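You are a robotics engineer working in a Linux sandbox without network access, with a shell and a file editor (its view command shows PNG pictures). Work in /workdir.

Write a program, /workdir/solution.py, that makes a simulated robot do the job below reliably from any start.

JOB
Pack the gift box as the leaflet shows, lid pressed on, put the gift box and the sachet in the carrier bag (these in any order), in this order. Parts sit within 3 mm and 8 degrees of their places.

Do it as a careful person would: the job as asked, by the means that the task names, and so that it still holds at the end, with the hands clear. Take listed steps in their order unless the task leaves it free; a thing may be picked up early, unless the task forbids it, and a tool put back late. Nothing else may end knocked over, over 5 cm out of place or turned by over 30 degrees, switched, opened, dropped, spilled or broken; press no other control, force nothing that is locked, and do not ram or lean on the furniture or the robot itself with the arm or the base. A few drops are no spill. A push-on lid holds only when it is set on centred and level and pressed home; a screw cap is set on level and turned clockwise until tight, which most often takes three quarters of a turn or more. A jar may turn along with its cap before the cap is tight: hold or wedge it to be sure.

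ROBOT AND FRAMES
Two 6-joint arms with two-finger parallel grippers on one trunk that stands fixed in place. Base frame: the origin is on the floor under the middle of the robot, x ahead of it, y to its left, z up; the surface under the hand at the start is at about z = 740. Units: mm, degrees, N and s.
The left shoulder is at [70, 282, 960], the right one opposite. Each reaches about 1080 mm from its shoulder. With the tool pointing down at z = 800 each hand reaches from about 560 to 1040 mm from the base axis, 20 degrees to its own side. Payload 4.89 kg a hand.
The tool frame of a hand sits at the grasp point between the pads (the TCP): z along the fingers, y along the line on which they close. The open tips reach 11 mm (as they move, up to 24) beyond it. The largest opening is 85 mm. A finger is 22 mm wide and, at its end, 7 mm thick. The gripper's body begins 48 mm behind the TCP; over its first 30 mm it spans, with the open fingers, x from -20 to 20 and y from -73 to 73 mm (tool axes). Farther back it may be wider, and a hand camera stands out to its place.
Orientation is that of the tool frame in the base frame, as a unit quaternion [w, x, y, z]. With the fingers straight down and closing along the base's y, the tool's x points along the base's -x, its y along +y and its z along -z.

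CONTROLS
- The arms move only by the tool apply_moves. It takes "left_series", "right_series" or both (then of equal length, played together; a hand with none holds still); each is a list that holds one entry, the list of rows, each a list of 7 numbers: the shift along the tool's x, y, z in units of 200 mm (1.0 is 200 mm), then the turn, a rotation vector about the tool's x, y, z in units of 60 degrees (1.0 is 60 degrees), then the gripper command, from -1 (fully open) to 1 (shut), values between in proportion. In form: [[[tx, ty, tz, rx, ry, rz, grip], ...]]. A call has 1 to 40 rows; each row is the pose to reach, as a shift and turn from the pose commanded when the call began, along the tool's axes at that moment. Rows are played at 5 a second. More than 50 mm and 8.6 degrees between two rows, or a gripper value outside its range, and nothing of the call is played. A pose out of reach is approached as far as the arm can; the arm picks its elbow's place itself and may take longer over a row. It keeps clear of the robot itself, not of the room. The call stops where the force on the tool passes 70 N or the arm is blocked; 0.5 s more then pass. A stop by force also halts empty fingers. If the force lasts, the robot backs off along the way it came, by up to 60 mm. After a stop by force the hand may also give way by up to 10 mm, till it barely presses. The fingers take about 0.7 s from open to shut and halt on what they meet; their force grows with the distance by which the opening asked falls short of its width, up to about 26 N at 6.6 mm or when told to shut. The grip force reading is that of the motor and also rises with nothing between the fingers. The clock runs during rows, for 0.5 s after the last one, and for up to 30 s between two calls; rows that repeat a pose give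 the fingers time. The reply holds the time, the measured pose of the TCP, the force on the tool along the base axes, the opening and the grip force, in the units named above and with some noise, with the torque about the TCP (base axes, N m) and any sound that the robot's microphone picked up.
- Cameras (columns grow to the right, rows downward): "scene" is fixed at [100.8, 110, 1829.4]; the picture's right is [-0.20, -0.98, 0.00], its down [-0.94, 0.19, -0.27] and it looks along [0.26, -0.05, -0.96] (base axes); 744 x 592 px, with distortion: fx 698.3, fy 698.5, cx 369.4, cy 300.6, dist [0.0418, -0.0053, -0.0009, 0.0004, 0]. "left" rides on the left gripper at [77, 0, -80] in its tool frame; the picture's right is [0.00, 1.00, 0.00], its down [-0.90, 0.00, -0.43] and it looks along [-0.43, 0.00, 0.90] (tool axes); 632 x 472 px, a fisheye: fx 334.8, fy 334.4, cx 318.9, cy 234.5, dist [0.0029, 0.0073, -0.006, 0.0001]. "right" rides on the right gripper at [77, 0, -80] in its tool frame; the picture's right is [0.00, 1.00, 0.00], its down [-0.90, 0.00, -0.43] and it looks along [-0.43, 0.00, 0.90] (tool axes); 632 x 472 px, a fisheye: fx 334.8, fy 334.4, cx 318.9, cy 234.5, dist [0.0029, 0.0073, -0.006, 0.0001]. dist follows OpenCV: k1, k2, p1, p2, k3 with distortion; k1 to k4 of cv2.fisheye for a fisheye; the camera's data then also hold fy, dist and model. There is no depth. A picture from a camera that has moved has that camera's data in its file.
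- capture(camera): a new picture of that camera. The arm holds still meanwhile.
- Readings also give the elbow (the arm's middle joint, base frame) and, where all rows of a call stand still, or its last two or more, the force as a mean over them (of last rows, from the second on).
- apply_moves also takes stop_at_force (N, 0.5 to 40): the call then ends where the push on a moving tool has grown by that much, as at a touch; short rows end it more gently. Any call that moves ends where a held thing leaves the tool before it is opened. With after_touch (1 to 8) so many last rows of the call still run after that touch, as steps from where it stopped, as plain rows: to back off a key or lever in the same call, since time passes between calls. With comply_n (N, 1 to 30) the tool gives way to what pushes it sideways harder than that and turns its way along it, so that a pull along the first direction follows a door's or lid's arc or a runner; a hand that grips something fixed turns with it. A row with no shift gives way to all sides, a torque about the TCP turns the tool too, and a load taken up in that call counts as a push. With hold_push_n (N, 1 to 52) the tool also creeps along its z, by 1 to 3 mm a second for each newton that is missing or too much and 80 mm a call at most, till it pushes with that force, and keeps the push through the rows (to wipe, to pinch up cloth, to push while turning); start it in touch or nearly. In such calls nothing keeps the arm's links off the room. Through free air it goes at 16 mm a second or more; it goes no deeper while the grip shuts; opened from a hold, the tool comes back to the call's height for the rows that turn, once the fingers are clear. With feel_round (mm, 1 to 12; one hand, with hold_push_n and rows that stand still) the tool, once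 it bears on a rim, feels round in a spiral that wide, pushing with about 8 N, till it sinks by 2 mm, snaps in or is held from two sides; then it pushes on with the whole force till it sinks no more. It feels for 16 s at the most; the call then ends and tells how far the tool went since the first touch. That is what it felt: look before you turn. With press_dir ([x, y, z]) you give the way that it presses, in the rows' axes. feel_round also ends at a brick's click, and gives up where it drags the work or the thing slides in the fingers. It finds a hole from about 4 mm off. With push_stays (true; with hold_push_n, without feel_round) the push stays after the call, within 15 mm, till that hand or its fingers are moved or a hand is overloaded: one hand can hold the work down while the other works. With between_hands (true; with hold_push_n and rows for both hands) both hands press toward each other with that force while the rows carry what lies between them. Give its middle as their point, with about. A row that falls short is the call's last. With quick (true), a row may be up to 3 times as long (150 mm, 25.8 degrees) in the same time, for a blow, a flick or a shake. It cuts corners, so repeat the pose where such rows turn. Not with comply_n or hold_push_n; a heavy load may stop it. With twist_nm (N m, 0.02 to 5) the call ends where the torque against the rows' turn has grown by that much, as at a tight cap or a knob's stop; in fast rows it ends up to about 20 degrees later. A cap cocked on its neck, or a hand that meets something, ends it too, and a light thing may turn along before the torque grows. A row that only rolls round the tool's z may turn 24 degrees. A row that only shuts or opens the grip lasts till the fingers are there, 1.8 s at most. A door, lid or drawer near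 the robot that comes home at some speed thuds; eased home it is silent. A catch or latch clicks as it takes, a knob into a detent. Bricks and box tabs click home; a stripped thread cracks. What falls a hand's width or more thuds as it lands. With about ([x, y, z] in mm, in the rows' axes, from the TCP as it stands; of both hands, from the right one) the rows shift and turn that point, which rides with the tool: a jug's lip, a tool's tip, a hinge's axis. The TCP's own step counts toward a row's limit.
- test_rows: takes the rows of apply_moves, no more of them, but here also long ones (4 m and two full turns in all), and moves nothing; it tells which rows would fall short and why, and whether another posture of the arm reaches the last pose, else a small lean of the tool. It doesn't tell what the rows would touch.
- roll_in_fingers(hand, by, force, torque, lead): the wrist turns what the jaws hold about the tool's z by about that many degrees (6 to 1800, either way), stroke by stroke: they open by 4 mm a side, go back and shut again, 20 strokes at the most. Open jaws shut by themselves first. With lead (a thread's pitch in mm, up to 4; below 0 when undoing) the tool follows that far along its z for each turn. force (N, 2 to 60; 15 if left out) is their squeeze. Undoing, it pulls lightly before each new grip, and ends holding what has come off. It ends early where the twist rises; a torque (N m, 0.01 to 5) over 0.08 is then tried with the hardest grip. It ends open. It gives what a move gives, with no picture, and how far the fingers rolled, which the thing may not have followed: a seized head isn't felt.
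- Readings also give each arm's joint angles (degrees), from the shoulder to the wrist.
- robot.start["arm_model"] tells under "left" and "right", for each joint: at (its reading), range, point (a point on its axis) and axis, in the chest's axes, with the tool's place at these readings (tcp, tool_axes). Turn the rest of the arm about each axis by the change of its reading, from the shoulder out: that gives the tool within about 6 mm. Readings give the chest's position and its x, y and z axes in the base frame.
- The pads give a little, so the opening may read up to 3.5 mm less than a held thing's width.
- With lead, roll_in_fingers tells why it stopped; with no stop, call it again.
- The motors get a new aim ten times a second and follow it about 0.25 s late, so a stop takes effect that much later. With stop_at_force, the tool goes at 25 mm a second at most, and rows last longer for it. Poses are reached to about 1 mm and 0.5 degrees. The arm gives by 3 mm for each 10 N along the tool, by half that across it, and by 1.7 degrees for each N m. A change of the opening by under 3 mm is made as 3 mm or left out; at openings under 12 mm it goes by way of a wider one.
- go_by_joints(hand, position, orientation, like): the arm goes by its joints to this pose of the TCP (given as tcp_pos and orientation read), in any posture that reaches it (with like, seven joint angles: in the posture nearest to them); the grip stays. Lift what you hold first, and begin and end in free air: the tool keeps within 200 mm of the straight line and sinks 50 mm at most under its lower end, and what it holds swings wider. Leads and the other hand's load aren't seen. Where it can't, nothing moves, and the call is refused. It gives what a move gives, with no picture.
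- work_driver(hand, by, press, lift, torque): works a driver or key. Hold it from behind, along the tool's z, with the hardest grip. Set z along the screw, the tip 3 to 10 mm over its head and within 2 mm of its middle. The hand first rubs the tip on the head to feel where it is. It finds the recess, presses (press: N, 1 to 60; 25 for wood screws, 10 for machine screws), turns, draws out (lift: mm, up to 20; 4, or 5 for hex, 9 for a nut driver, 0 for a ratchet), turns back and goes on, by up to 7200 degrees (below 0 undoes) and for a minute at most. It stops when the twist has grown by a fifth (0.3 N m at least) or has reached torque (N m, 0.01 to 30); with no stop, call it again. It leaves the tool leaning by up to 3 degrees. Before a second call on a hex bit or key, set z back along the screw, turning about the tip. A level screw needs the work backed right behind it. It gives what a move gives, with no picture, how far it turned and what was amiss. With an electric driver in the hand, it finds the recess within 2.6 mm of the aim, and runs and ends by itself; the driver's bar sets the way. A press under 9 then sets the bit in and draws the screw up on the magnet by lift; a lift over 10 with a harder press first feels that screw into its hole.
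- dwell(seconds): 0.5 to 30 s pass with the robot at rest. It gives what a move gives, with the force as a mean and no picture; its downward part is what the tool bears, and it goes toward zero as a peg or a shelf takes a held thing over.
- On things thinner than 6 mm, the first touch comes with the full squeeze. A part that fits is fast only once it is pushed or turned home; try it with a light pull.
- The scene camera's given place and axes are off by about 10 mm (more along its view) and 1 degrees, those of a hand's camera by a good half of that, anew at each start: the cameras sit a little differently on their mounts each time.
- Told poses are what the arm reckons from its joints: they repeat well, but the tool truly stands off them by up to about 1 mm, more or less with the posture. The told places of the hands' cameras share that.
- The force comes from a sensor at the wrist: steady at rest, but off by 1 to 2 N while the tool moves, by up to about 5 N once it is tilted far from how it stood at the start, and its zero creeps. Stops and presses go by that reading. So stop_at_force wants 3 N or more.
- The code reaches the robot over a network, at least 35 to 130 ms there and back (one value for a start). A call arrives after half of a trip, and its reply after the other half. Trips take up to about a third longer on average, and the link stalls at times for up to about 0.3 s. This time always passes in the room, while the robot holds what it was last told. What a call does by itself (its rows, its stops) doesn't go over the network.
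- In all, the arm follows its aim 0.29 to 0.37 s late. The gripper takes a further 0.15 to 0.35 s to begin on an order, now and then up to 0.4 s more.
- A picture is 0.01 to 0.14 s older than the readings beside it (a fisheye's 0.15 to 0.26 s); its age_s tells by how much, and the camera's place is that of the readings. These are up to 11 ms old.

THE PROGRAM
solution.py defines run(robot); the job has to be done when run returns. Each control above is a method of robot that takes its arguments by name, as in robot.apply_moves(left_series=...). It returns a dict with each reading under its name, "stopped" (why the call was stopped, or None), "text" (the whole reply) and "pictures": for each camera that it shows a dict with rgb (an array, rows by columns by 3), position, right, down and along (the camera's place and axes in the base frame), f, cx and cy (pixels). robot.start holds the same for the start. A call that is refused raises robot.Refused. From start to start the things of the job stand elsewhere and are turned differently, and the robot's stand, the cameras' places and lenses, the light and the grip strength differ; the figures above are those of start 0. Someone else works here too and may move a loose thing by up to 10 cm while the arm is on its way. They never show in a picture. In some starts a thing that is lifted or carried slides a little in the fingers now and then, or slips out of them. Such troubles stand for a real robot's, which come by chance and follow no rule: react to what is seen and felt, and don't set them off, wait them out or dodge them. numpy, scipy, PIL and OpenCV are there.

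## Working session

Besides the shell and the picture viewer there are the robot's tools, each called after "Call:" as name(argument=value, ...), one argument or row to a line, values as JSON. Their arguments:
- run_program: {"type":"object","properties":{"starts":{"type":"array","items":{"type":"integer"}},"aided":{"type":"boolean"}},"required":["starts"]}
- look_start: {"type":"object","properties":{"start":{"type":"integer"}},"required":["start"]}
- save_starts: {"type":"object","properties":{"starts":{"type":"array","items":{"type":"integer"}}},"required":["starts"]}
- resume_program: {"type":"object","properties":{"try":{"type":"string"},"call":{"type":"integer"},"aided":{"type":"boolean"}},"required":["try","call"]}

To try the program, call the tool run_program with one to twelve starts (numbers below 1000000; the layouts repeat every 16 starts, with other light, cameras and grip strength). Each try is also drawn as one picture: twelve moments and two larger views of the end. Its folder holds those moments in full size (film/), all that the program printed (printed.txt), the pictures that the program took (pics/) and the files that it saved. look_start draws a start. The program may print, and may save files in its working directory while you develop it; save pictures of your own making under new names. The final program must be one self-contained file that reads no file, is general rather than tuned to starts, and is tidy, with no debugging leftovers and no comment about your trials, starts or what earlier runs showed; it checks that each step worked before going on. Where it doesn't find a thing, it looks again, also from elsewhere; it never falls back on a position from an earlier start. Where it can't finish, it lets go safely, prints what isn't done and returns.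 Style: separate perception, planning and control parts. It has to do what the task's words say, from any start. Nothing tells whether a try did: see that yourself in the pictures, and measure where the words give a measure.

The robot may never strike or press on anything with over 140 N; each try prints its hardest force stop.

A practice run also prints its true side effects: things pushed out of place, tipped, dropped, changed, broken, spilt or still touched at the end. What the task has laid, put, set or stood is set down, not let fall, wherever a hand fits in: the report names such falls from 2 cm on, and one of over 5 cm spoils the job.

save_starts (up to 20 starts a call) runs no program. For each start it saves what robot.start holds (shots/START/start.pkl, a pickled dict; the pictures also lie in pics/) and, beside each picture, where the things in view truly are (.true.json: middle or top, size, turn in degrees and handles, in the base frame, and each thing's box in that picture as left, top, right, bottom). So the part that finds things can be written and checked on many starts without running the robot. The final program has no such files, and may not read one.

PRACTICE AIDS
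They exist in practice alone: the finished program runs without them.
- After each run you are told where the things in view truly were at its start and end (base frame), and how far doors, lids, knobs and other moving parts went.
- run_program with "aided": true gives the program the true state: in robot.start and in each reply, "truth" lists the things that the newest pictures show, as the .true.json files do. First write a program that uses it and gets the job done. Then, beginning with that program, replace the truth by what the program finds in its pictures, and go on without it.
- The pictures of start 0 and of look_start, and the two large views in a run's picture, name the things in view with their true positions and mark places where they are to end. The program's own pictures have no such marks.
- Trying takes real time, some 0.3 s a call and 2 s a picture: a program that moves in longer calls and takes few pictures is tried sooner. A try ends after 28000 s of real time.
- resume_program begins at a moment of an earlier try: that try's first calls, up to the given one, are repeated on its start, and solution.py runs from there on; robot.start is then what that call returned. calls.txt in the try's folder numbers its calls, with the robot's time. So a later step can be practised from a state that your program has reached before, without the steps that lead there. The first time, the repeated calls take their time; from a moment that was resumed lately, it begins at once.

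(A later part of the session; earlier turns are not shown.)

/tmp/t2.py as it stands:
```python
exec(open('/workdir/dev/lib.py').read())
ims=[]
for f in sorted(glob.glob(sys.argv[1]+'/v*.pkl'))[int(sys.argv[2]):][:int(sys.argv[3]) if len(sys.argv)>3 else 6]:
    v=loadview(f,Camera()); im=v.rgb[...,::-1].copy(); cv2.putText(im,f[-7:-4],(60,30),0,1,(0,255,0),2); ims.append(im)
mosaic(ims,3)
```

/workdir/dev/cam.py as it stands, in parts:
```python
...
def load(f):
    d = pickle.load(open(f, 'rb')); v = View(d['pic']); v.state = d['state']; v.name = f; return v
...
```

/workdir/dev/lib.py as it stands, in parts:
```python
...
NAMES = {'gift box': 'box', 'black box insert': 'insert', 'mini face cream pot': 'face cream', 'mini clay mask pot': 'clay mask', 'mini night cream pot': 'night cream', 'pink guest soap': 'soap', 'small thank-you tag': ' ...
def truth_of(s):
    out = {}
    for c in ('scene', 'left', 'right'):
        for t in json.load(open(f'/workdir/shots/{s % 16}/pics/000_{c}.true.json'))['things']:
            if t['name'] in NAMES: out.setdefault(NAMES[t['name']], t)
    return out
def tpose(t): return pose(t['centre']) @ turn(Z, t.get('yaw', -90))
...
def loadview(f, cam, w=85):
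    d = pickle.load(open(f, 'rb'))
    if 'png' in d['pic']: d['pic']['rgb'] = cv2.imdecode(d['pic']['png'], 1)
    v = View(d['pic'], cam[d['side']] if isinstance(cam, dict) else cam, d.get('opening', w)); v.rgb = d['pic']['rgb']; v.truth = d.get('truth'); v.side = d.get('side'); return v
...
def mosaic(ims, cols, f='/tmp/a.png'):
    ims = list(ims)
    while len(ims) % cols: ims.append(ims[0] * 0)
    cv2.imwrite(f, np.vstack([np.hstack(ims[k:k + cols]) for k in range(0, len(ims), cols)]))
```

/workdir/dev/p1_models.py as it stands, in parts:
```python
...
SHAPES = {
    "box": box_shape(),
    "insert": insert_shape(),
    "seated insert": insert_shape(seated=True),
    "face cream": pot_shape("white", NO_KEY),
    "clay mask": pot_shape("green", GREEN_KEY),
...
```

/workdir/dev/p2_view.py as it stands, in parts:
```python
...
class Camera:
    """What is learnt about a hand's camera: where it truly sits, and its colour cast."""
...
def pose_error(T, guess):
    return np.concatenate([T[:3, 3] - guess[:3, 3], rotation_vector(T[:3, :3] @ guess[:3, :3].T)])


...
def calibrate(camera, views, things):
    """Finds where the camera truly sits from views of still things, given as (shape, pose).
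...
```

Call:
run_program(
  starts=[24,25,26,27,28,29,30,31],
  aided=true,
)

```text
start 24: the program ran to its end; ended at 63 s after 33 calls; force stops 0; side effects: none; picture: runs/010_start24/film.png
truly, at the start (base frame, mm): gift box middle [547.0, 95.0, 755.0], turned 94.0 degrees; black box insert middle [464.0, 61.0, 758.0], turned 90.0 degrees; mini face cream pot middle [399.0, 307.0, 766.0], turned 40.0 degrees; mini clay mask pot middle [311.0, 336.0, 764.0], turned -170.0 degrees; mini night cream pot middle [551.0, 413.0, 763.0], turned -132.0 degrees; pink guest soap middle [580.0, 334.0, 766.0], turned -168.0 degrees; small thank-you tag middle [448.0, 189.0, 766.0], turned -88.0 degrees; gold box lid middle [374.0, 41.0, 767.0], turned -88.0 degrees; carrier bag middle [481.0, -272.0, 802.0]; sachet middle [578.0, 273.0, 794.0], turned -177.0 degrees
truly, at the end (base frame, mm): gift box middle [547.0, 95.0, 755.0], turned 94.0 degrees; black box insert middle [464.0, 61.0, 758.0], turned 90.0 degrees; mini face cream pot middle [399.0, 307.0, 766.0], turned 40.0 degrees; mini clay mask pot middle [311.0, 336.0, 764.0], turned -170.0 degrees; mini night cream pot middle [551.0, 413.0, 763.0], turned -132.0 degrees; pink guest soap middle [580.0, 334.0, 766.0], turned -168.0 degrees; small thank-you tag middle [448.0, 189.0, 766.0], turned -88.0 degrees; gold box lid middle [374.0, 41.0, 767.0], turned -88.0 degrees; carrier bag middle [481.0, -272.0, 802.0]; sachet middle [578.0, 273.0, 794.0], turned -177.0 degrees; gift kit board middle [459.0, 134.0, 751.0], turned -88.0 degrees; gift box leaflet middle [717.0, 28.0, 873.0], turned -90.0 degrees; red tape gun middle [490.0, 777.0, 769.0], turned 10.0 degrees

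start 25: the program ran to its end; ended at 65 s after 33 calls; force stops 0; side effects: none; picture: runs/010_start25/film.png
truly, at the start (base frame, mm): gift box middle [400.0, 122.0, 755.0], turned -178.0 degrees; black box insert middle [357.0, -16.0, 758.0], turned -95.0 degrees; mini face cream pot middle [389.0, 284.0, 766.0], turned -162.0 degrees; mini clay mask pot middle [259.0, 146.0, 766.0], turned 116.0 degrees; mini night cream pot middle [512.0, 357.0, 760.0], turned -75.0 degrees; pink guest soap middle [201.0, 301.0, 748.0], turned 85.0 degrees; small thank-you tag middle [350.0, 208.0, 766.0], turned -91.0 degrees; gold box lid middle [248.0, -1.0, 767.0], turned -91.0 degrees; carrier bag middle [381.0, -272.0, 802.0]; sachet middle [414.0, 383.0, 794.0], turned -33.0 degrees; lip balm leaflet middle [589.0, 125.0, 1480.0], turned -90.0 degrees
truly, at the end (base frame, mm): gift box middle [400.0, 122.0, 755.0], turned -178.0 degrees; black box insert middle [357.0, -16.0, 758.0], turned -95.0 degrees; mini face cream pot middle [389.0, 284.0, 766.0], turned -162.0 degrees; mini clay mask pot middle [259.0, 146.0, 766.0], turned 116.0 degrees; mini night cream pot middle [512.0, 357.0, 760.0], turned -75.0 degrees; pink guest soap middle [201.0, 301.0, 748.0], turned 85.0 degrees; small thank-you tag middle [350.0, 208.0, 766.0], turned -91.0 degrees; gold box lid middle [248.0, -1.0, 767.0], turned -91.0 degrees; carrier bag middle [381.0, -272.0, 802.0]; sachet middle [414.0, 383.0, 794.0], turned -33.0 degrees; gift box leaflet middle [619.0, 67.0, 873.0], turned -90.0 degrees; gift kit board middle [359.0, 153.0, 751.0], turned -91.0 degrees; red tape gun middle [390.0, 777.0, 769.0], turned 10.0 degrees

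start 26: the program ran to its end; ended at 66 s after 33 calls; force stops 0; side effects: none; picture: runs/010_start26/film.png
truly, at the start (base frame, mm): gift box middle [571.0, -15.0, 755.0], turned -90.0 degrees; black box insert middle [450.0, 20.0, 758.0], turned 95.0 degrees; mini face cream pot middle [535.0, 150.0, 766.0], turned 97.0 degrees; mini clay mask pot middle [633.0, 229.0, 757.0], turned -93.0 degrees; mini night cream pot middle [528.0, 377.0, 763.0], turned -163.0 degrees; pink guest soap middle [488.0, 275.0, 766.0], turned 168.0 degrees; small thank-you tag middle [455.0, 156.0, 766.0], turned -91.0 degrees; gold box lid middle [374.0, 13.0, 767.0], turned -91.0 degrees; carrier bag middle [481.0, -322.0, 802.0]; sachet middle [365.0, 388.0, 787.0], turned 178.0 degrees; lip balm leaflet middle [689.0, 75.0, 1480.0], turned -90.0 degrees
truly, at the end (base frame, mm): gift box middle [571.0, -15.0, 755.0], turned -90.0 degrees; black box insert middle [450.0, 20.0, 758.0], turned 95.0 degrees; mini face cream pot middle [535.0, 150.0, 766.0], turned 97.0 degrees; mini clay mask pot middle [633.0, 229.0, 757.0], turned -93.0 degrees; mini night cream pot middle [528.0, 377.0, 763.0], turned -163.0 degrees; pink guest soap middle [488.0, 275.0, 766.0], turned 168.0 degrees; small thank-you tag middle [455.0, 156.0, 766.0], turned -91.0 degrees; gold box lid middle [374.0, 13.0, 767.0], turned -91.0 degrees; carrier bag middle [481.0, -322.0, 802.0]; sachet middle [365.0, 388.0, 787.0], turned 178.0 degrees; gift kit board middle [464.0, 101.0, 751.0], turned -91.0 degrees; gift box leaflet middle [717.0, -22.0, 873.0], turned -90.0 degrees; red tape gun middle [490.0, 727.0, 769.0], turned 10.0 degrees

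start 27: the program ran to its end; ended at 65 s after 33 calls; force stops 0; side effects: none; picture: runs/010_start27/film.png
truly, at the start (base frame, mm): gift box middle [454.0, -8.0, 755.0], turned -83.0 degrees; black box insert middle [361.0, -32.0, 758.0], turned -90.0 degrees; mini face cream pot middle [345.0, 283.0, 766.0], turned 138.0 degrees; mini clay mask pot middle [235.0, 330.0, 763.0], turned 0.0 degrees; mini night cream pot middle [533.0, 301.0, 757.0], turned -99.0 degrees; pink guest soap middle [218.0, 114.0, 760.0], turned -71.0 degrees; small thank-you tag middle [356.0, 113.0, 766.0], turned -90.0 degrees; gold box lid middle [231.0, -47.0, 766.0], turned 77.0 degrees; carrier bag middle [381.0, -372.0, 802.0]; sachet middle [460.0, 203.0, 794.0], turned 83.0 degrees
truly, at the end (base frame, mm): gift box middle [454.0, -8.0, 755.0], turned -83.0 degrees; black box insert middle [361.0, -32.0, 758.0], turned -90.0 degrees; mini face cream pot middle [345.0, 283.0, 766.0], turned 138.0 degrees; mini clay mask pot middle [235.0, 330.0, 763.0], turned 0.0 degrees; mini night cream pot middle [533.0, 301.0, 757.0], turned -99.0 degrees; pink guest soap middle [218.0, 114.0, 760.0], turned -71.0 degrees; small thank-you tag middle [356.0, 113.0, 766.0], turned -90.0 degrees; gold box lid middle [231.0, -47.0, 766.0], turned 77.0 degrees; carrier bag middle [381.0, -372.0, 802.0]; sachet middle [460.0, 203.0, 794.0], turned 83.0 degrees; gift kit board middle [366.0, 58.0, 751.0], turned -90.0 degrees; gift box leaflet middle [619.0, -104.0, 873.0], turned -90.0 degrees; red tape gun middle [390.0, 677.0, 769.0], turned 10.0 degrees

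start 28: the program ran to its end; ended at 69 s after 33 calls; force stops 0; side effects: none; picture: runs/010_start28/film.png
truly, at the start (base frame, mm): gift box middle [527.0, -85.0, 755.0], turned -92.0 degrees; black box insert middle [447.0, -82.0, 758.0], turned -92.0 degrees; mini face cream pot middle [319.0, 153.0, 763.0], turned 125.0 degrees; mini clay mask pot middle [514.0, 90.0, 766.0], turned 118.0 degrees; mini night cream pot middle [316.0, 93.0, 763.0], turned 169.0 degrees; pink guest soap middle [472.0, 288.0, 760.0], turned 137.0 degrees; small thank-you tag middle [448.0, 63.0, 766.0], turned -92.0 degrees; gold box lid middle [344.0, -75.0, 767.0], turned -92.0 degrees; carrier bag middle [481.0, -422.0, 802.0]; sachet middle [373.0, 261.0, 794.0], turned 98.0 degrees; lip balm leaflet middle [689.0, -25.0, 1480.0], turned -90.0 degrees
truly, at the end (base frame, mm): gift box middle [527.0, -85.0, 755.0], turned -92.0 degrees; black box insert middle [447.0, -82.0, 758.0], turned -92.0 degrees; mini face cream pot middle [319.0, 153.0, 763.0], turned 125.0 degrees; mini clay mask pot middle [514.0, 90.0, 766.0], turned 118.0 degrees; mini night cream pot middle [316.0, 93.0, 763.0], turned 169.0 degrees; pink guest soap middle [472.0, 288.0, 760.0], turned 137.0 degrees; small thank-you tag middle [448.0, 63.0, 766.0], turned -92.0 degrees; gold box lid middle [344.0, -75.0, 767.0], turned -92.0 degrees; carrier bag middle [481.0, -422.0, 802.0]; sachet middle [373.0, 261.0, 794.0], turned 98.0 degrees; gift kit board middle [456.0, 8.0, 751.0], turned -92.0 degrees; red tape gun middle [490.0, 627.0, 769.0], turned 10.0 degrees; gift box leaflet middle [717.0, -122.0, 873.0], turned -90.0 degrees

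start 29: the program ran to its end; ended at 68 s after 33 calls; force stops 0; side effects: none; picture: runs/010_start29/film.png
truly, at the start (base frame, mm): gift box middle [491.0, -32.0, 755.0], turned -90.0 degrees; black box insert middle [411.0, -32.0, 758.0], turned -90.0 degrees; mini face cream pot middle [270.0, 132.0, 763.0], turned -169.0 degrees; mini clay mask pot middle [417.0, 225.0, 766.0], turned 1.0 degrees; mini night cream pot middle [298.0, 308.0, 766.0], turned -118.0 degrees; pink guest soap middle [458.0, 337.0, 760.0], turned 57.0 degrees; small thank-you tag middle [406.0, 113.0, 766.0], turned -90.0 degrees; gold box lid middle [309.0, -85.0, 767.0], turned -85.0 degrees; carrier bag middle [431.0, -372.0, 802.0]; sachet middle [545.0, 255.0, 794.0], turned -88.0 degrees; lip balm leaflet middle [639.0, 25.0, 1480.0], turned -90.0 degrees
truly, at the end (base frame, mm): gift box middle [491.0, -32.0, 755.0], turned -90.0 degrees; black box insert middle [411.0, -32.0, 758.0], turned -90.0 degrees; mini face cream pot middle [270.0, 132.0, 763.0], turned -169.0 degrees; mini clay mask pot middle [417.0, 225.0, 766.0], turned 1.0 degrees; mini night cream pot middle [298.0, 308.0, 766.0], turned -118.0 degrees; pink guest soap middle [458.0, 337.0, 760.0], turned 57.0 degrees; small thank-you tag middle [406.0, 113.0, 766.0], turned -90.0 degrees; gold box lid middle [309.0, -85.0, 767.0], turned -85.0 degrees; carrier bag middle [431.0, -372.0, 802.0]; sachet middle [545.0, 255.0, 794.0], turned -88.0 degrees; gift kit board middle [416.0, 58.0, 751.0], turned -90.0 degrees; gift box leaflet middle [672.0, -94.0, 873.0], turned -91.0 degrees; red tape gun middle [440.0, 677.0, 769.0], turned 10.0 degrees

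start 30: the program ran to its end; ended at 67 s after 33 calls; force stops 0; side effects: none; picture: runs/010_start30/film.png
truly, at the start (base frame, mm): gift box middle [591.0, -43.0, 755.0], turned -88.0 degrees; black box insert middle [511.0, -45.0, 758.0], turned -88.0 degrees; mini face cream pot middle [477.0, 194.0, 766.0], turned -74.0 degrees; mini clay mask pot middle [439.0, 72.0, 766.0], turned -83.0 degrees; mini night cream pot middle [620.0, 118.0, 766.0], turned -6.0 degrees; pink guest soap middle [357.0, 112.0, 748.0], turned 125.0 degrees; small thank-you tag middle [502.0, 99.0, 766.0], turned -88.0 degrees; gold box lid middle [402.0, -93.0, 767.0], turned -76.0 degrees; carrier bag middle [531.0, -372.0, 802.0]; sachet middle [559.0, 289.0, 794.0], turned 156.0 degrees; lip balm leaflet middle [739.0, 25.0, 1480.0], turned -90.0 degrees
truly, at the end (base frame, mm): gift box middle [591.0, -43.0, 755.0], turned -88.0 degrees; black box insert middle [511.0, -45.0, 758.0], turned -88.0 degrees; mini face cream pot middle [477.0, 194.0, 766.0], turned -74.0 degrees; mini clay mask pot middle [439.0, 72.0, 766.0], turned -83.0 degrees; mini night cream pot middle [620.0, 118.0, 766.0], turned -6.0 degrees; pink guest soap middle [357.0, 112.0, 748.0], turned 125.0 degrees; small thank-you tag middle [502.0, 99.0, 766.0], turned -88.0 degrees; gold box lid middle [402.0, -93.0, 767.0], turned -76.0 degrees; carrier bag middle [531.0, -372.0, 802.0]; sachet middle [559.0, 289.0, 794.0], turned 156.0 degrees; gift kit board middle [514.0, 45.0, 751.0], turned -88.0 degrees; gift box leaflet middle [772.0, -60.0, 873.0], turned -91.0 degrees; red tape gun middle [540.0, 677.0, 769.0], turned 10.0 degrees

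start 31: the program ran to its end; ended at 65 s after 33 calls; force stops 0; side effects: none; picture: runs/010_start31/film.png
truly, at the start (base frame, mm): gift box middle [541.0, 68.0, 755.0], turned -90.0 degrees; black box insert middle [461.0, 68.0, 758.0], turned -90.0 degrees; mini face cream pot middle [526.0, 220.0, 766.0], turned 112.0 degrees; mini clay mask pot middle [554.0, 428.0, 764.0], turned 28.0 degrees; mini night cream pot middle [324.0, 304.0, 764.0], turned 101.0 degrees; pink guest soap middle [473.0, 373.0, 766.0], turned -167.0 degrees; small thank-you tag middle [456.0, 213.0, 766.0], turned -90.0 degrees; gold box lid middle [378.0, 68.0, 767.0], turned -90.0 degrees; carrier bag middle [481.0, -272.0, 802.0]; sachet middle [564.0, 298.0, 794.0], turned -100.0 degrees
truly, at the end (base frame, mm): gift box middle [541.0, 68.0, 755.0], turned -90.0 degrees; black box insert middle [461.0, 68.0, 758.0], turned -90.0 degrees; mini face cream pot middle [526.0, 220.0, 766.0], turned 112.0 degrees; mini clay mask pot middle [554.0, 428.0, 764.0], turned 28.0 degrees; mini night cream pot middle [324.0, 304.0, 764.0], turned 101.0 degrees; pink guest soap middle [473.0, 373.0, 766.0], turned -167.0 degrees; small thank-you tag middle [456.0, 213.0, 766.0], turned -90.0 degrees; gold box lid middle [378.0, 68.0, 767.0], turned -90.0 degrees; carrier bag middle [481.0, -272.0, 802.0]; sachet middle [564.0, 298.0, 794.0], turned -100.0 degrees; gift kit board middle [466.0, 158.0, 751.0], turned -90.0 degrees; gift box leaflet middle [709.0, 63.0, 873.0], turned -90.0 degrees
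```

```bash
cd /workdir; tail -qn1 runs/009*/log.txt runs/010*/log.txt | tr '\n' ' '; grep -h "stopped\|short\|reach" runs/009*/log.txt runs/010*/log.txt | cut -c1-200 | head; cat > /tmp/t4.py <<'E'
exec(open('/workdir/dev/lib.py').read())
ims=[]
for d in sorted(glob.glob('runs/009_*')+glob.glob('runs/010_*')):
    f=sorted(glob.glob(d+'/v*.pkl'))[2]
    v=loadview(f,Camera()); im=cv2.resize(v.rgb[...,::-1].copy(),None,fx=.75,fy=.75,interpolation=cv2.INTER_AREA); cv2.putText(im,d[-2:],(50,25),0,.8,(0,255,0),2); ims.append(im)
mosaic(ims,4)
E
python3 /tmp/t4.py
```

```text
real 60 real 65 real 63 real 61 real 65 real 62 real 63 real 62 real 54 real 60 real 61 real 54 real 57 real 62 real 56 real 60 #20 t43.5 right  [354.3, -497.3, 1036.9] F [0.0, -0.9, 0.7] w 85.0 0.0 stopped in row 10 (right hand): the arm was blocked (forearm on something outside); the commanded pose is now the measured one ['
#20 t45.2 right  [352.8, -499.1, 1038.2] F [0.1, -0.6, -1.3] w 85.1 0.1 stopped in row 10 (right hand): the arm was blocked (forearm on something outside); the commanded pose is now the measured one [
#20 t44.5 right  [352.9, -499.1, 1038.3] F [0.3, -0.3, -0.2] w 85.1 0.1 stopped in row 10 (right hand): the arm was blocked (forearm on something outside); the commanded pose is now the measured one [
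#4 t10.2 right  [336.8, -435.8, 1049.1] F [-0.3, 0.2, -0.1] w 85.1 0.1 stopped in row 13 (right hand): the arm was blocked (forearm on something outside); the commanded pose is now the measured one ['
#20 t41.2 right  [344.9, -430.1, 1045.7] F [0.0, 0.5, -0.2] w 85.1 0.0 stopped in row 6 (right hand): the arm was blocked (forearm on something outside); the commanded pose is now the measured one ['t
#22 t45.0 right  [376.1, -377.9, 1024.8] F [0.1, -0.5, 0.0] w 85.1 0.0 stopped in row 12 (right hand): the arm was blocked (forearm on something outside); the commanded pose is now the measured one ['
#4 t11.2 right  [335.9, -438.1, 1048.2] F [0.2, -0.8, 1.0] w 85.1 0.1 stopped in row 15 (right hand): the arm was blocked (forearm on something outside); the commanded pose is now the measured one ['t
#20 t42.6 right  [342.3, -431.6, 1044.4] F [0.4, -0.8, 0.4] w 85.1 0.1 stopped in row 6 (right hand): the arm was blocked (forearm on something outside); the commanded pose is now the measured one ['t
#22 t47.0 right  [388.5, -364.1, 1017.4] F [-0.9, -1.0, 0.8] w 85.1 0.1 stopped in row 15 (right hand): the arm was blocked (forearm on something outside); the commanded pose is now the measured one [
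#20 t44.2 right  [355.7, -497.0, 1037.9] F [0.1, -0.6, 0.4] w 85.0 0.0 stopped in row 11 (right hand): the arm was blocked (forearm on something outside); the commanded pose is now the measured one ['
```

View /tmp/a.png

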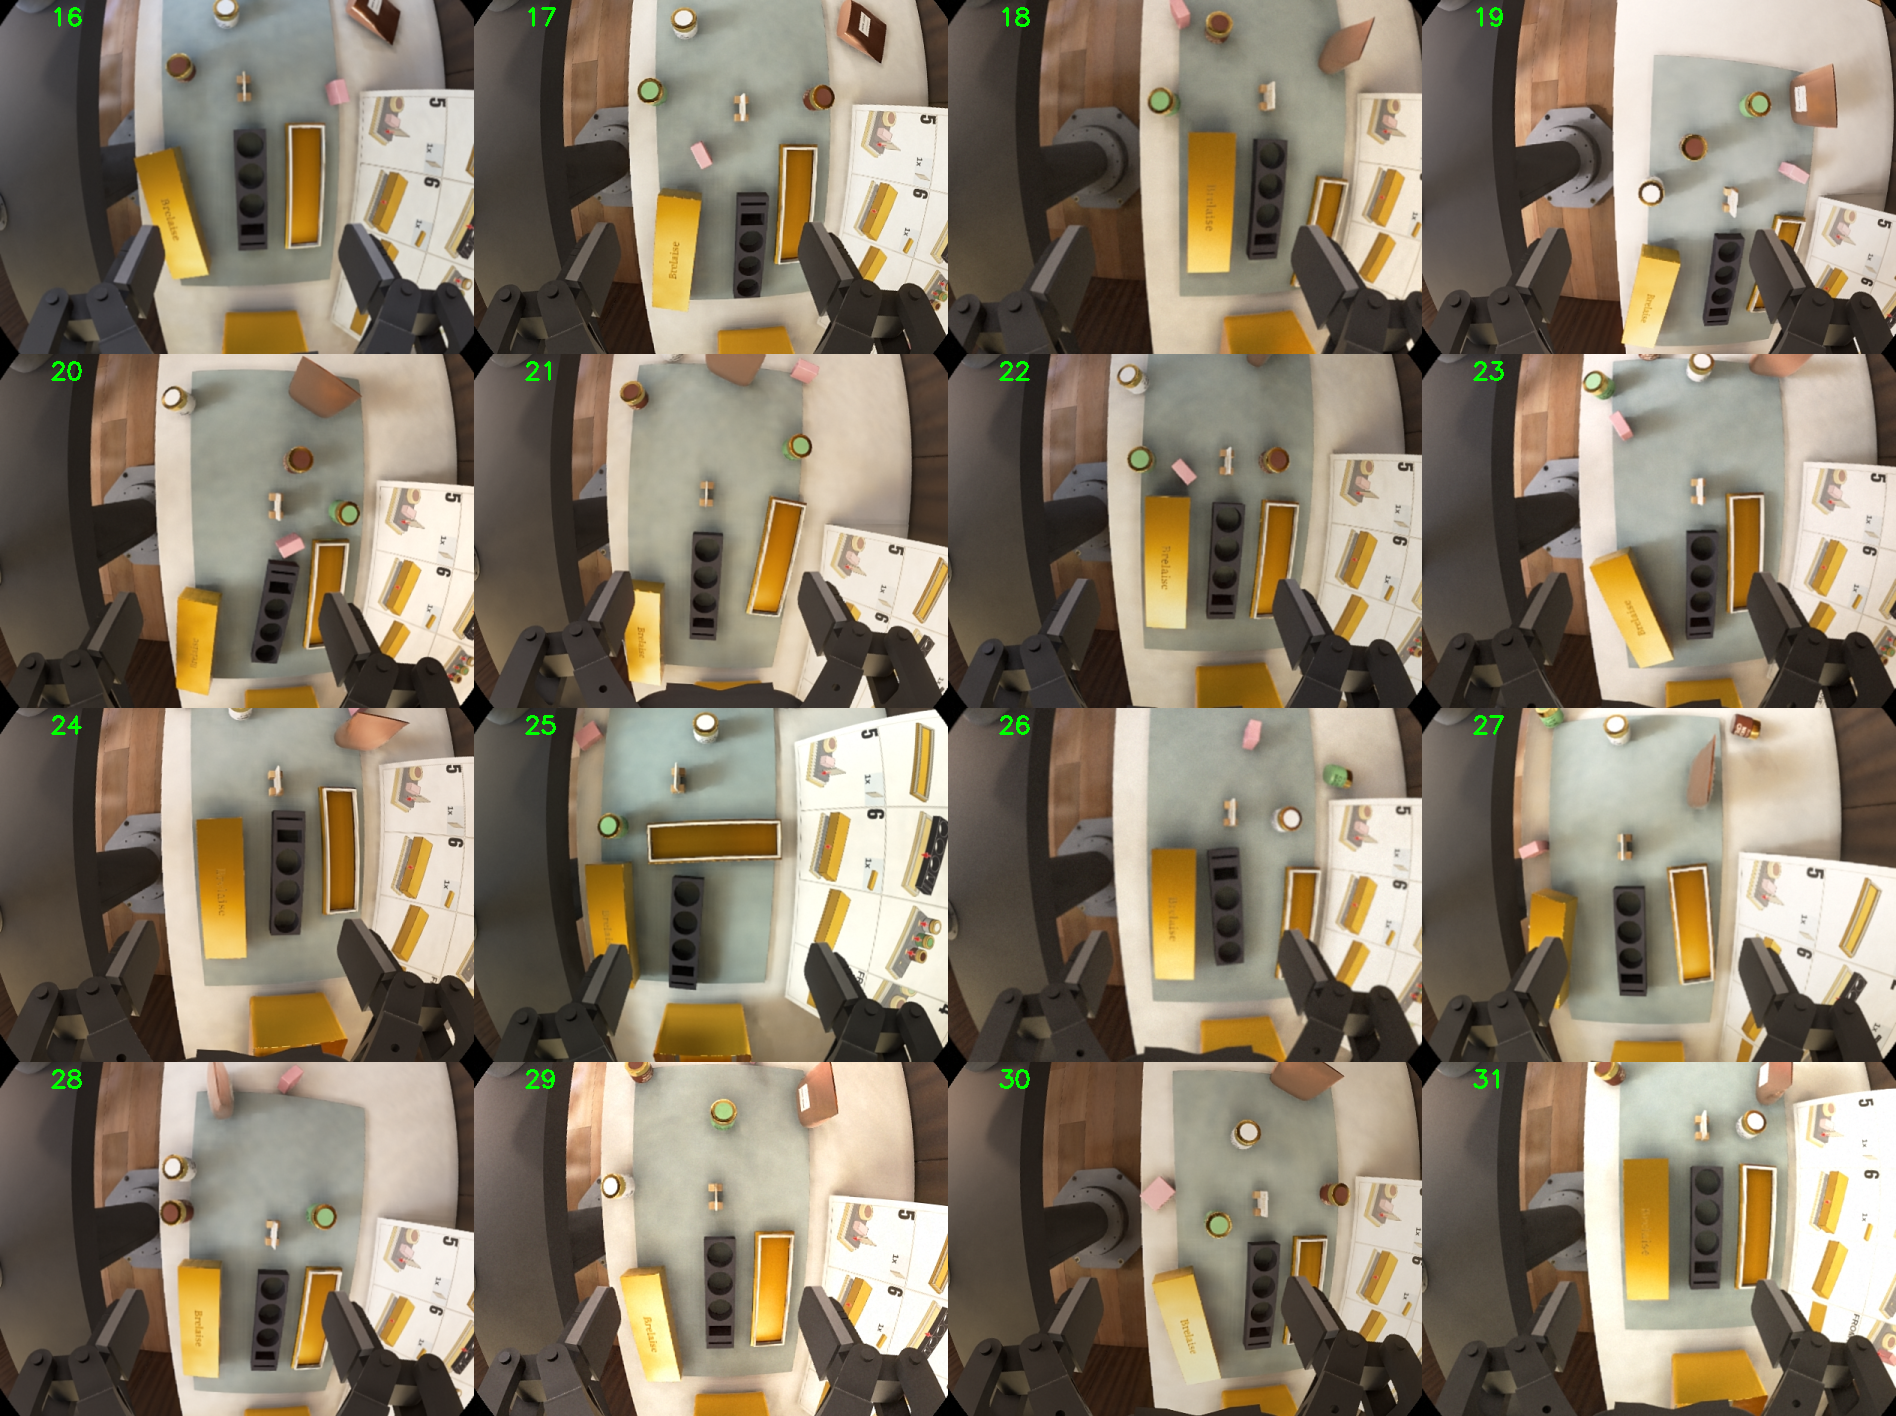

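```bash
cd /workdir; grep "stopped" runs/009*/log.txt runs/010*/log.txt | sed 's/F \[.*stopped in/ /; s/; the commanded pose is now the measured one//' | cut -c1-330; for s in 19 28; do d=$(ls -d runs/0*_start$s); head -4 $d/log.txt | cut -c1-80; done; python3 - <<'E'
import cv2,glob,numpy as np
ims=[cv2.imread(glob.glob(f'/workdir/runs/0*_start{s}/film/{k}_*')[0]) for s,k in ((19,'00'),(19,'02'),(28,'00'),(28,'07'))]
cv2.imwrite('/tmp/a.png',np.vstack([np.hstack(ims[:2]),np.hstack(ims[2:])]))
E
```

```text
runs/009_start16/log.txt:#20 t43.5 right  [354.3, -497.3, 1036.9]   row 10 (right hand): the arm was blocked (forearm on something outside)']
runs/009_start18/log.txt:#20 t45.2 right  [352.8, -499.1, 1038.2]   row 10 (right hand): the arm was blocked (forearm on something outside)']
runs/009_start22/log.txt:#20 t44.5 right  [352.9, -499.1, 1038.3]   row 10 (right hand): the arm was blocked (forearm on something outside)']
runs/010_start24/log.txt:#4 t10.2 right  [336.8, -435.8, 1049.1]   row 13 (right hand): the arm was blocked (forearm on something outside)']
runs/010_start24/log.txt:#20 t41.2 right  [344.9, -430.1, 1045.7]   row 6 (right hand): the arm was blocked (forearm on something outside)']
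runs/010_start24/log.txt:#22 t45.0 right  [376.1, -377.9, 1024.8]   row 12 (right hand): the arm was blocked (forearm on something outside)']
runs/010_start25/log.txt:#4 t11.2 right  [335.9, -438.1, 1048.2]   row 15 (right hand): the arm was blocked (forearm on something outside)']
runs/010_start25/log.txt:#20 t42.6 right  [342.3, -431.6, 1044.4]   row 6 (right hand): the arm was blocked (forearm on something outside)']
runs/010_start25/log.txt:#22 t47.0 right  [388.5, -364.1, 1017.4]   row 15 (right hand): the arm was blocked (forearm on something outside)']
runs/010_start26/log.txt:#20 t44.2 right  [355.7, -497.0, 1037.9]   row 11 (right hand): the arm was blocked (forearm on something outside)']
runs/010_start31/log.txt:#4 t10.6 right  [339.5, -435.8, 1049.2]   row 12 (right hand): the arm was blocked (forearm on something outside)']
runs/010_start31/log.txt:#20 t43.0 right  [346.1, -430.5, 1046.8]   row 7 (right hand): the arm was blocked (forearm on something outside)']
runs/010_start31/log.txt:#22 t46.5 right  [388.8, -376.5, 1018.4]   row 15 (right hand): the arm was blocked']
#1 t2.5 left  [379.9, 164.5, 1050.2] F [0.8, -0.8, -0.5] w 85.1 0.2  
#2 t6.0 left  [329.9, 519.7, 1049.5] F [0.6, -0.7, -0.5] w 85.1 0.0  
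#3 t8.6 right  [350.7, -166.7, 1050.0] F [-0.8, -0.7, 0.3] w 85.1 0.1  
#4 t12.1 right  [329.6, -520.1, 1051.8] F [-0.4, 0.2, -0.5] w 85.1 0.0  
#1 t2.8 left  [380.4, 196.2, 1049.9] F [0.2, 0.3, -0.1] w 85.1 0.1  
#2 t6.1 left  [329.4, 519.9, 1050.8] F [0.1, -0.7, -0.5] w 85.1 0.1  
#3 t8.9 right  [363.2, -135.6, 1050.0] F [-0.3, 0.7, 0.5] w 85.1 0.0  
#4 t12.7 right  [331.5, -520.1, 1049.9] F [0.1, 0.6, -0.4] w 85.1 0.1  
```

View /tmp/a.png

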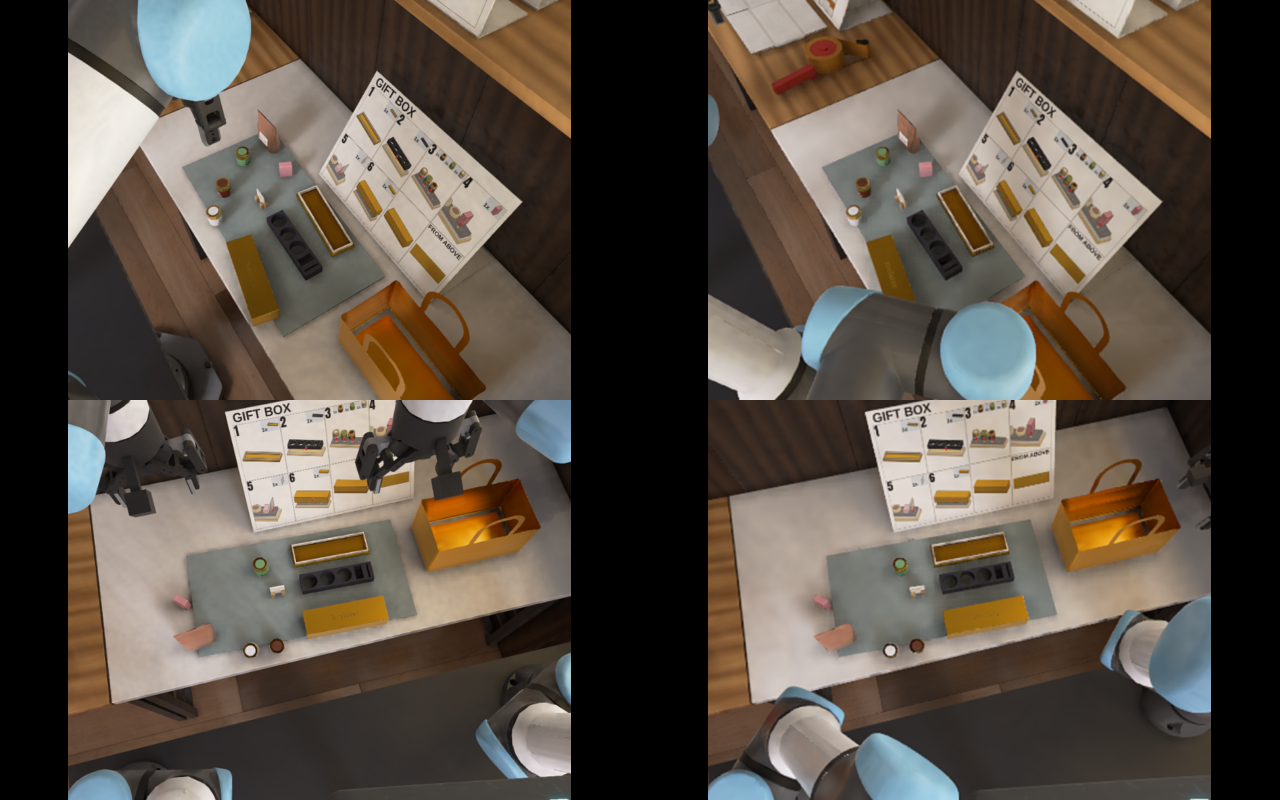

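```bash
cd /workdir; cat > /tmp/t5.py <<'E'
exec(open('/workdir/dev/lib.py').read())
st=pickle.load(open('shots/8/start.pkl','rb'))
for h in ('left','right'):
    m=st['arm_model'][h]; print(h,{k:v for k,v in m.items() if k!='joints'})
    for j in m['joints']: print('  ',j)
for s in range(16):
    st=pickle.load(open(f'shots/{s}/start.pkl','rb')); print(s,truth_of(s)['bag']['centre'][:2],st['left_tcp_pos'],st['right_tcp_pos'],st['right_elbow'],st['right_joint angles'][0], st['chest position'])
E
python3 /tmp/t5.py; python3 /tmp/t2.py runs/010_start24 7 6
```

```text
left {'at': [-18.9, -8.89, 0.0, 90.23, 81.33, 89.99, -18.9], 'range': [[-170.0, 170.0], [-95.0, 112.0], [0.0, 0.0], [2.0, 164.0], [-66.0, 273.0], [-170.0, 170.0], [-175.0, 175.0]], 'point': [[60.0, 420.0, 0.0], [104.7, 289.4, 0.0], [104.7, 289.4, 0.0], [0.1, 392.1, 419.9], [366.8, 517.6, 478.9], [407.9, 397.5, 478.9], [502.5, 429.8, 378.9]], 'axis': [[0.0, 0.0, -1.0], [-0.3239, 0.9461, 0.0], [0.0, 0.0, 0.0], [-0.3239, 0.9461, 0.0], [0.3239, -0.9461, 0.0], [0.9461, 0.3239, -0.0002], [0.0001, 0.0003, 1.0]], 'slides': [False, False, False, False, False, False, False], 'tcp': [502.5, 429.8, 236.9], 'tool_axes': [[-1.0, 0.0, 0.0001], [0.0, 1.0, -0.0003], [-0.0001, -0.0003, -1.0]]}Traceback (most recent call last):
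  File "/tmp/t5.py", line 5, in <module>
    for j in m['joints']: print('  ',j)
             ~^^^^^^^^^^
KeyError: 'joints'
```

View /tmp/a.png

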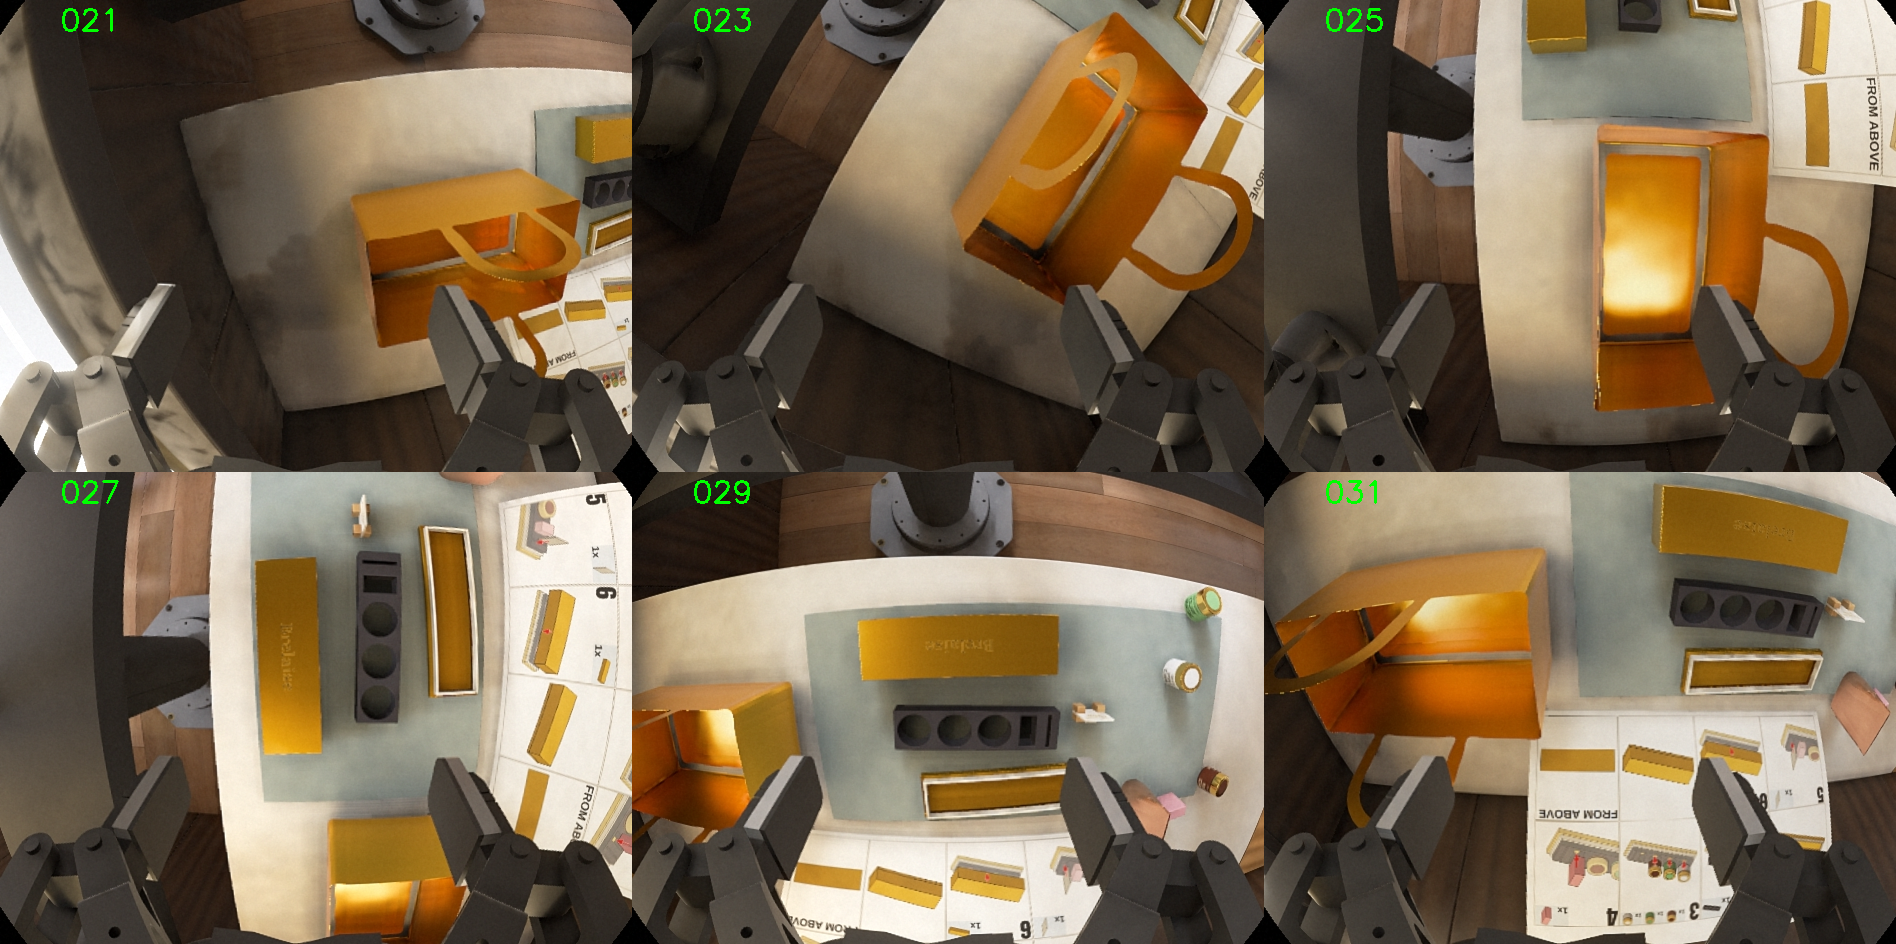

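```bash
cd /workdir
cat >> dev/lib.py <<'E'
def survey_dir(s): return glob.glob(f'/workdir/runs/0[01][09]_start{s}')[0]
def survey(s, cams=None):
    cams = cams or {'left': Camera(), 'right': Camera()}
    V = [loadview(f, cams) for f in sorted(glob.glob(survey_dir(s) + '/v*.pkl'))]
    tr = {}
    for v in V:
        for t in v.truth:
            tr.setdefault({**NAMES, 'gift kit board': 'mat', 'gift box leaflet': 'leaflet'}.get(t['name'], t['name']), t)
    return cams, V[:7], V[7:], tr
E
cat > /tmp/t6.py <<'E'
exec(open('/workdir/dev/lib.py').read())
out={}
for s in range(16,32):
    cams,VL,VR,tr=survey(s); line=f'{s} '
    for h,V in (('left',VL),('right',VR[2:])):
        names=['box','insert','lid']
        t0=time.time()
        P,sup=calibrate(cams[h],V,[(SHAPES[n],tpose(tr[n])) for n in names]); cams[h].margin=2
        line+=f"{pose_error(cams[h].correction,np.eye(4)).round(1)} {sup.min():.2f} err {np.mean([p[:3,3]-tr[n]['centre'] for p,n in zip(P,names)],0).round(1)} | "
    print(line); out[s]=cams
print(tr['mat'],tr['leaflet'],tr['bag'])
pickle.dump({s:{h:c.correction for h,c in cs.items()} for s,cs in out.items()},open('dev/cal_survey.pkl','wb'))
E
python3 /tmp/t6.py
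```

```text
16 [-4.4  2.5  2.4 -0.1 -0.8  0.4] 0.69 err [-2.6 -0.4 -0.1] | [ 1.6  0.1 -7.7  0.   0.3 -0.6] 0.79 err [-1.6 -1.4 -1.2] | 
17 [ 1.1  2.2  5.1 -0.3  0.7  0.2] 0.77 err [-0.5 -0.7  0.1] | [ 0.9  0.4 -9.5  0.   0.1  0.4] 0.84 err [-1.5  0.2 -0.5] | 
18 [-1.9  3.3 17.3  0.3 -0.2 -0.1] 0.83 err [-0.1  0.6 -0.4] | [-2.6 -0.1  5.9 -0.2 -0.2 -0.4] 0.85 err [ 2.1  0.7 -1.5] | 
19 [-0.4  0.3  6.2  0.2  0.4 -0.4] 0.00 err [-0.1  0.2 -0.1] | [-4.9  3.5  3.8  0.1 -0.3  0.2] 0.83 err [ 2.   1.5 -1. ] | 
20 [ 5.3 -3.4  5.4  0.7 -0.1  0.2] 0.54 err [-0.7 -0.3 -0.3] | [ 4.3  0.8  1.2 -0.2  0.6  0.4] 0.84 err [ 0.4  0.5 -1. ] | 
21 [-1.4  3.2 -5.2  0.2  0.1 -0.3] 0.00 err [-2.3 -0.6 -2. ] | [ 0.9  1.7  6.4  0.2 -0.2  0. ] 0.86 err [-2.  -0.6 -1.1] | 
22 [ 1.1  1.2  1.2 -0.  -0.1 -0. ] 0.71 err [-0.9  0.9  0.2] | [ 4.9  5.8  0.1 -0.2  0.2  0.1] 0.89 err [ 0.2  0.9 -0.4] | 
23 [-0.2  2.3  3.  -0.7  0.6  0.1] 0.77 err [-1.5 -1.  -0.6] | [ 2.6  0.8 -3.2  0.1  0.4 -0. ] 0.83 err [-0.2  0.8 -0.3] | 
24 [-4.   6.9  5.2 -0.1  0.1  0.2] 0.90 err [-0.1  0.8 -1.5] | [ 4.2  5.2  6.3 -0.2 -0.1 -0.2] 0.88 err [-0.6 -0.  -0.6] | 
25 [-2.7 -4.1  3.2  0.3  0.5  0.1] 0.82 err [ 0.7  0.6 -0.6] | [  3.8   0.8 -12.5  -0.    0.5   0.1] 0.84 err [-0.5 -0.3 -1.6] | 
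26 [-0.9  1.2 -4.1  0.3 -1.2  0.5] 0.82 err [ 1.2 -1.  -0. ] | [-4.1 -6.5  3.9 -0.1  0.2  0.3] 0.88 err [ 0.8 -0.5 -0.3] | 
27 [ 4.  -0.8  0.3  0.5  0.4  0.1] 0.65 err [-0.3 -0.1  0.5] | [-1.2  1.7  0.2 -0.1 -0.3 -0.4] 0.93 err [-0.3  1.7 -0.5] | 
28 [ 2.6 -1.1  2.2 -0.3 -0.  -0.4] 0.00 err [ 1.3 -0.1  0.7] | [ 2.5  5.   1.4 -0.2  0.6  0.9] 0.83 err [-1.8  0.2 -1.1] | 
29 [2.3 2.5 5.2 0.3 0.2 0.3] 0.85 err [0.2 0.  0.3] | [ 0.3 -1.5 -0.7 -0.5  0.1  0.8] 0.82 err [-0.4  1.1 -0.6] | 
30 [-2.   6.   5.2  0.1 -0.   0.1] 0.00 err [ 0.2  0.2 -0.3] | [-0.3  6.9  5.2 -0.1 -0.2  0.5] 0.83 err [-0.2  1.1 -0.1] | 
31 [-2.   4.  -0.1  0.4 -0.   0.4] 0.88 err [-0.3  0.  -1.3] | [10.6  1.8  0.7  0.1 -0.3  0.5] 0.91 err [ 0.8 -0.7 -1.7] | 
{'name': 'gift kit board', 'centre': [466.0, 158.0, 751.0], 'size': [520.0, 260.0, 22.0], 'yaw': -90.0, 'tilt': 0, 'foot_top_z': [740.0, 762.0]} {'name': 'gift box leaflet', 'centre': [709.0, 63.0, 873.0], 'size': [420.0, 193.0, 265.0], 'yaw': -90.0, 'tilt': 0, 'foot_top_z': [740.0, 1005.0]} {'name': 'carrier bag', 'centre': [481.0, -272.0, 802.0], 'corners': [[546.0, -390.0, 740.0], [546.0, -155.0, 740.0], [416.0, -154.0, 803.0], [416.0, -389.0, 740.0]], 'top_z': 972.0}
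```

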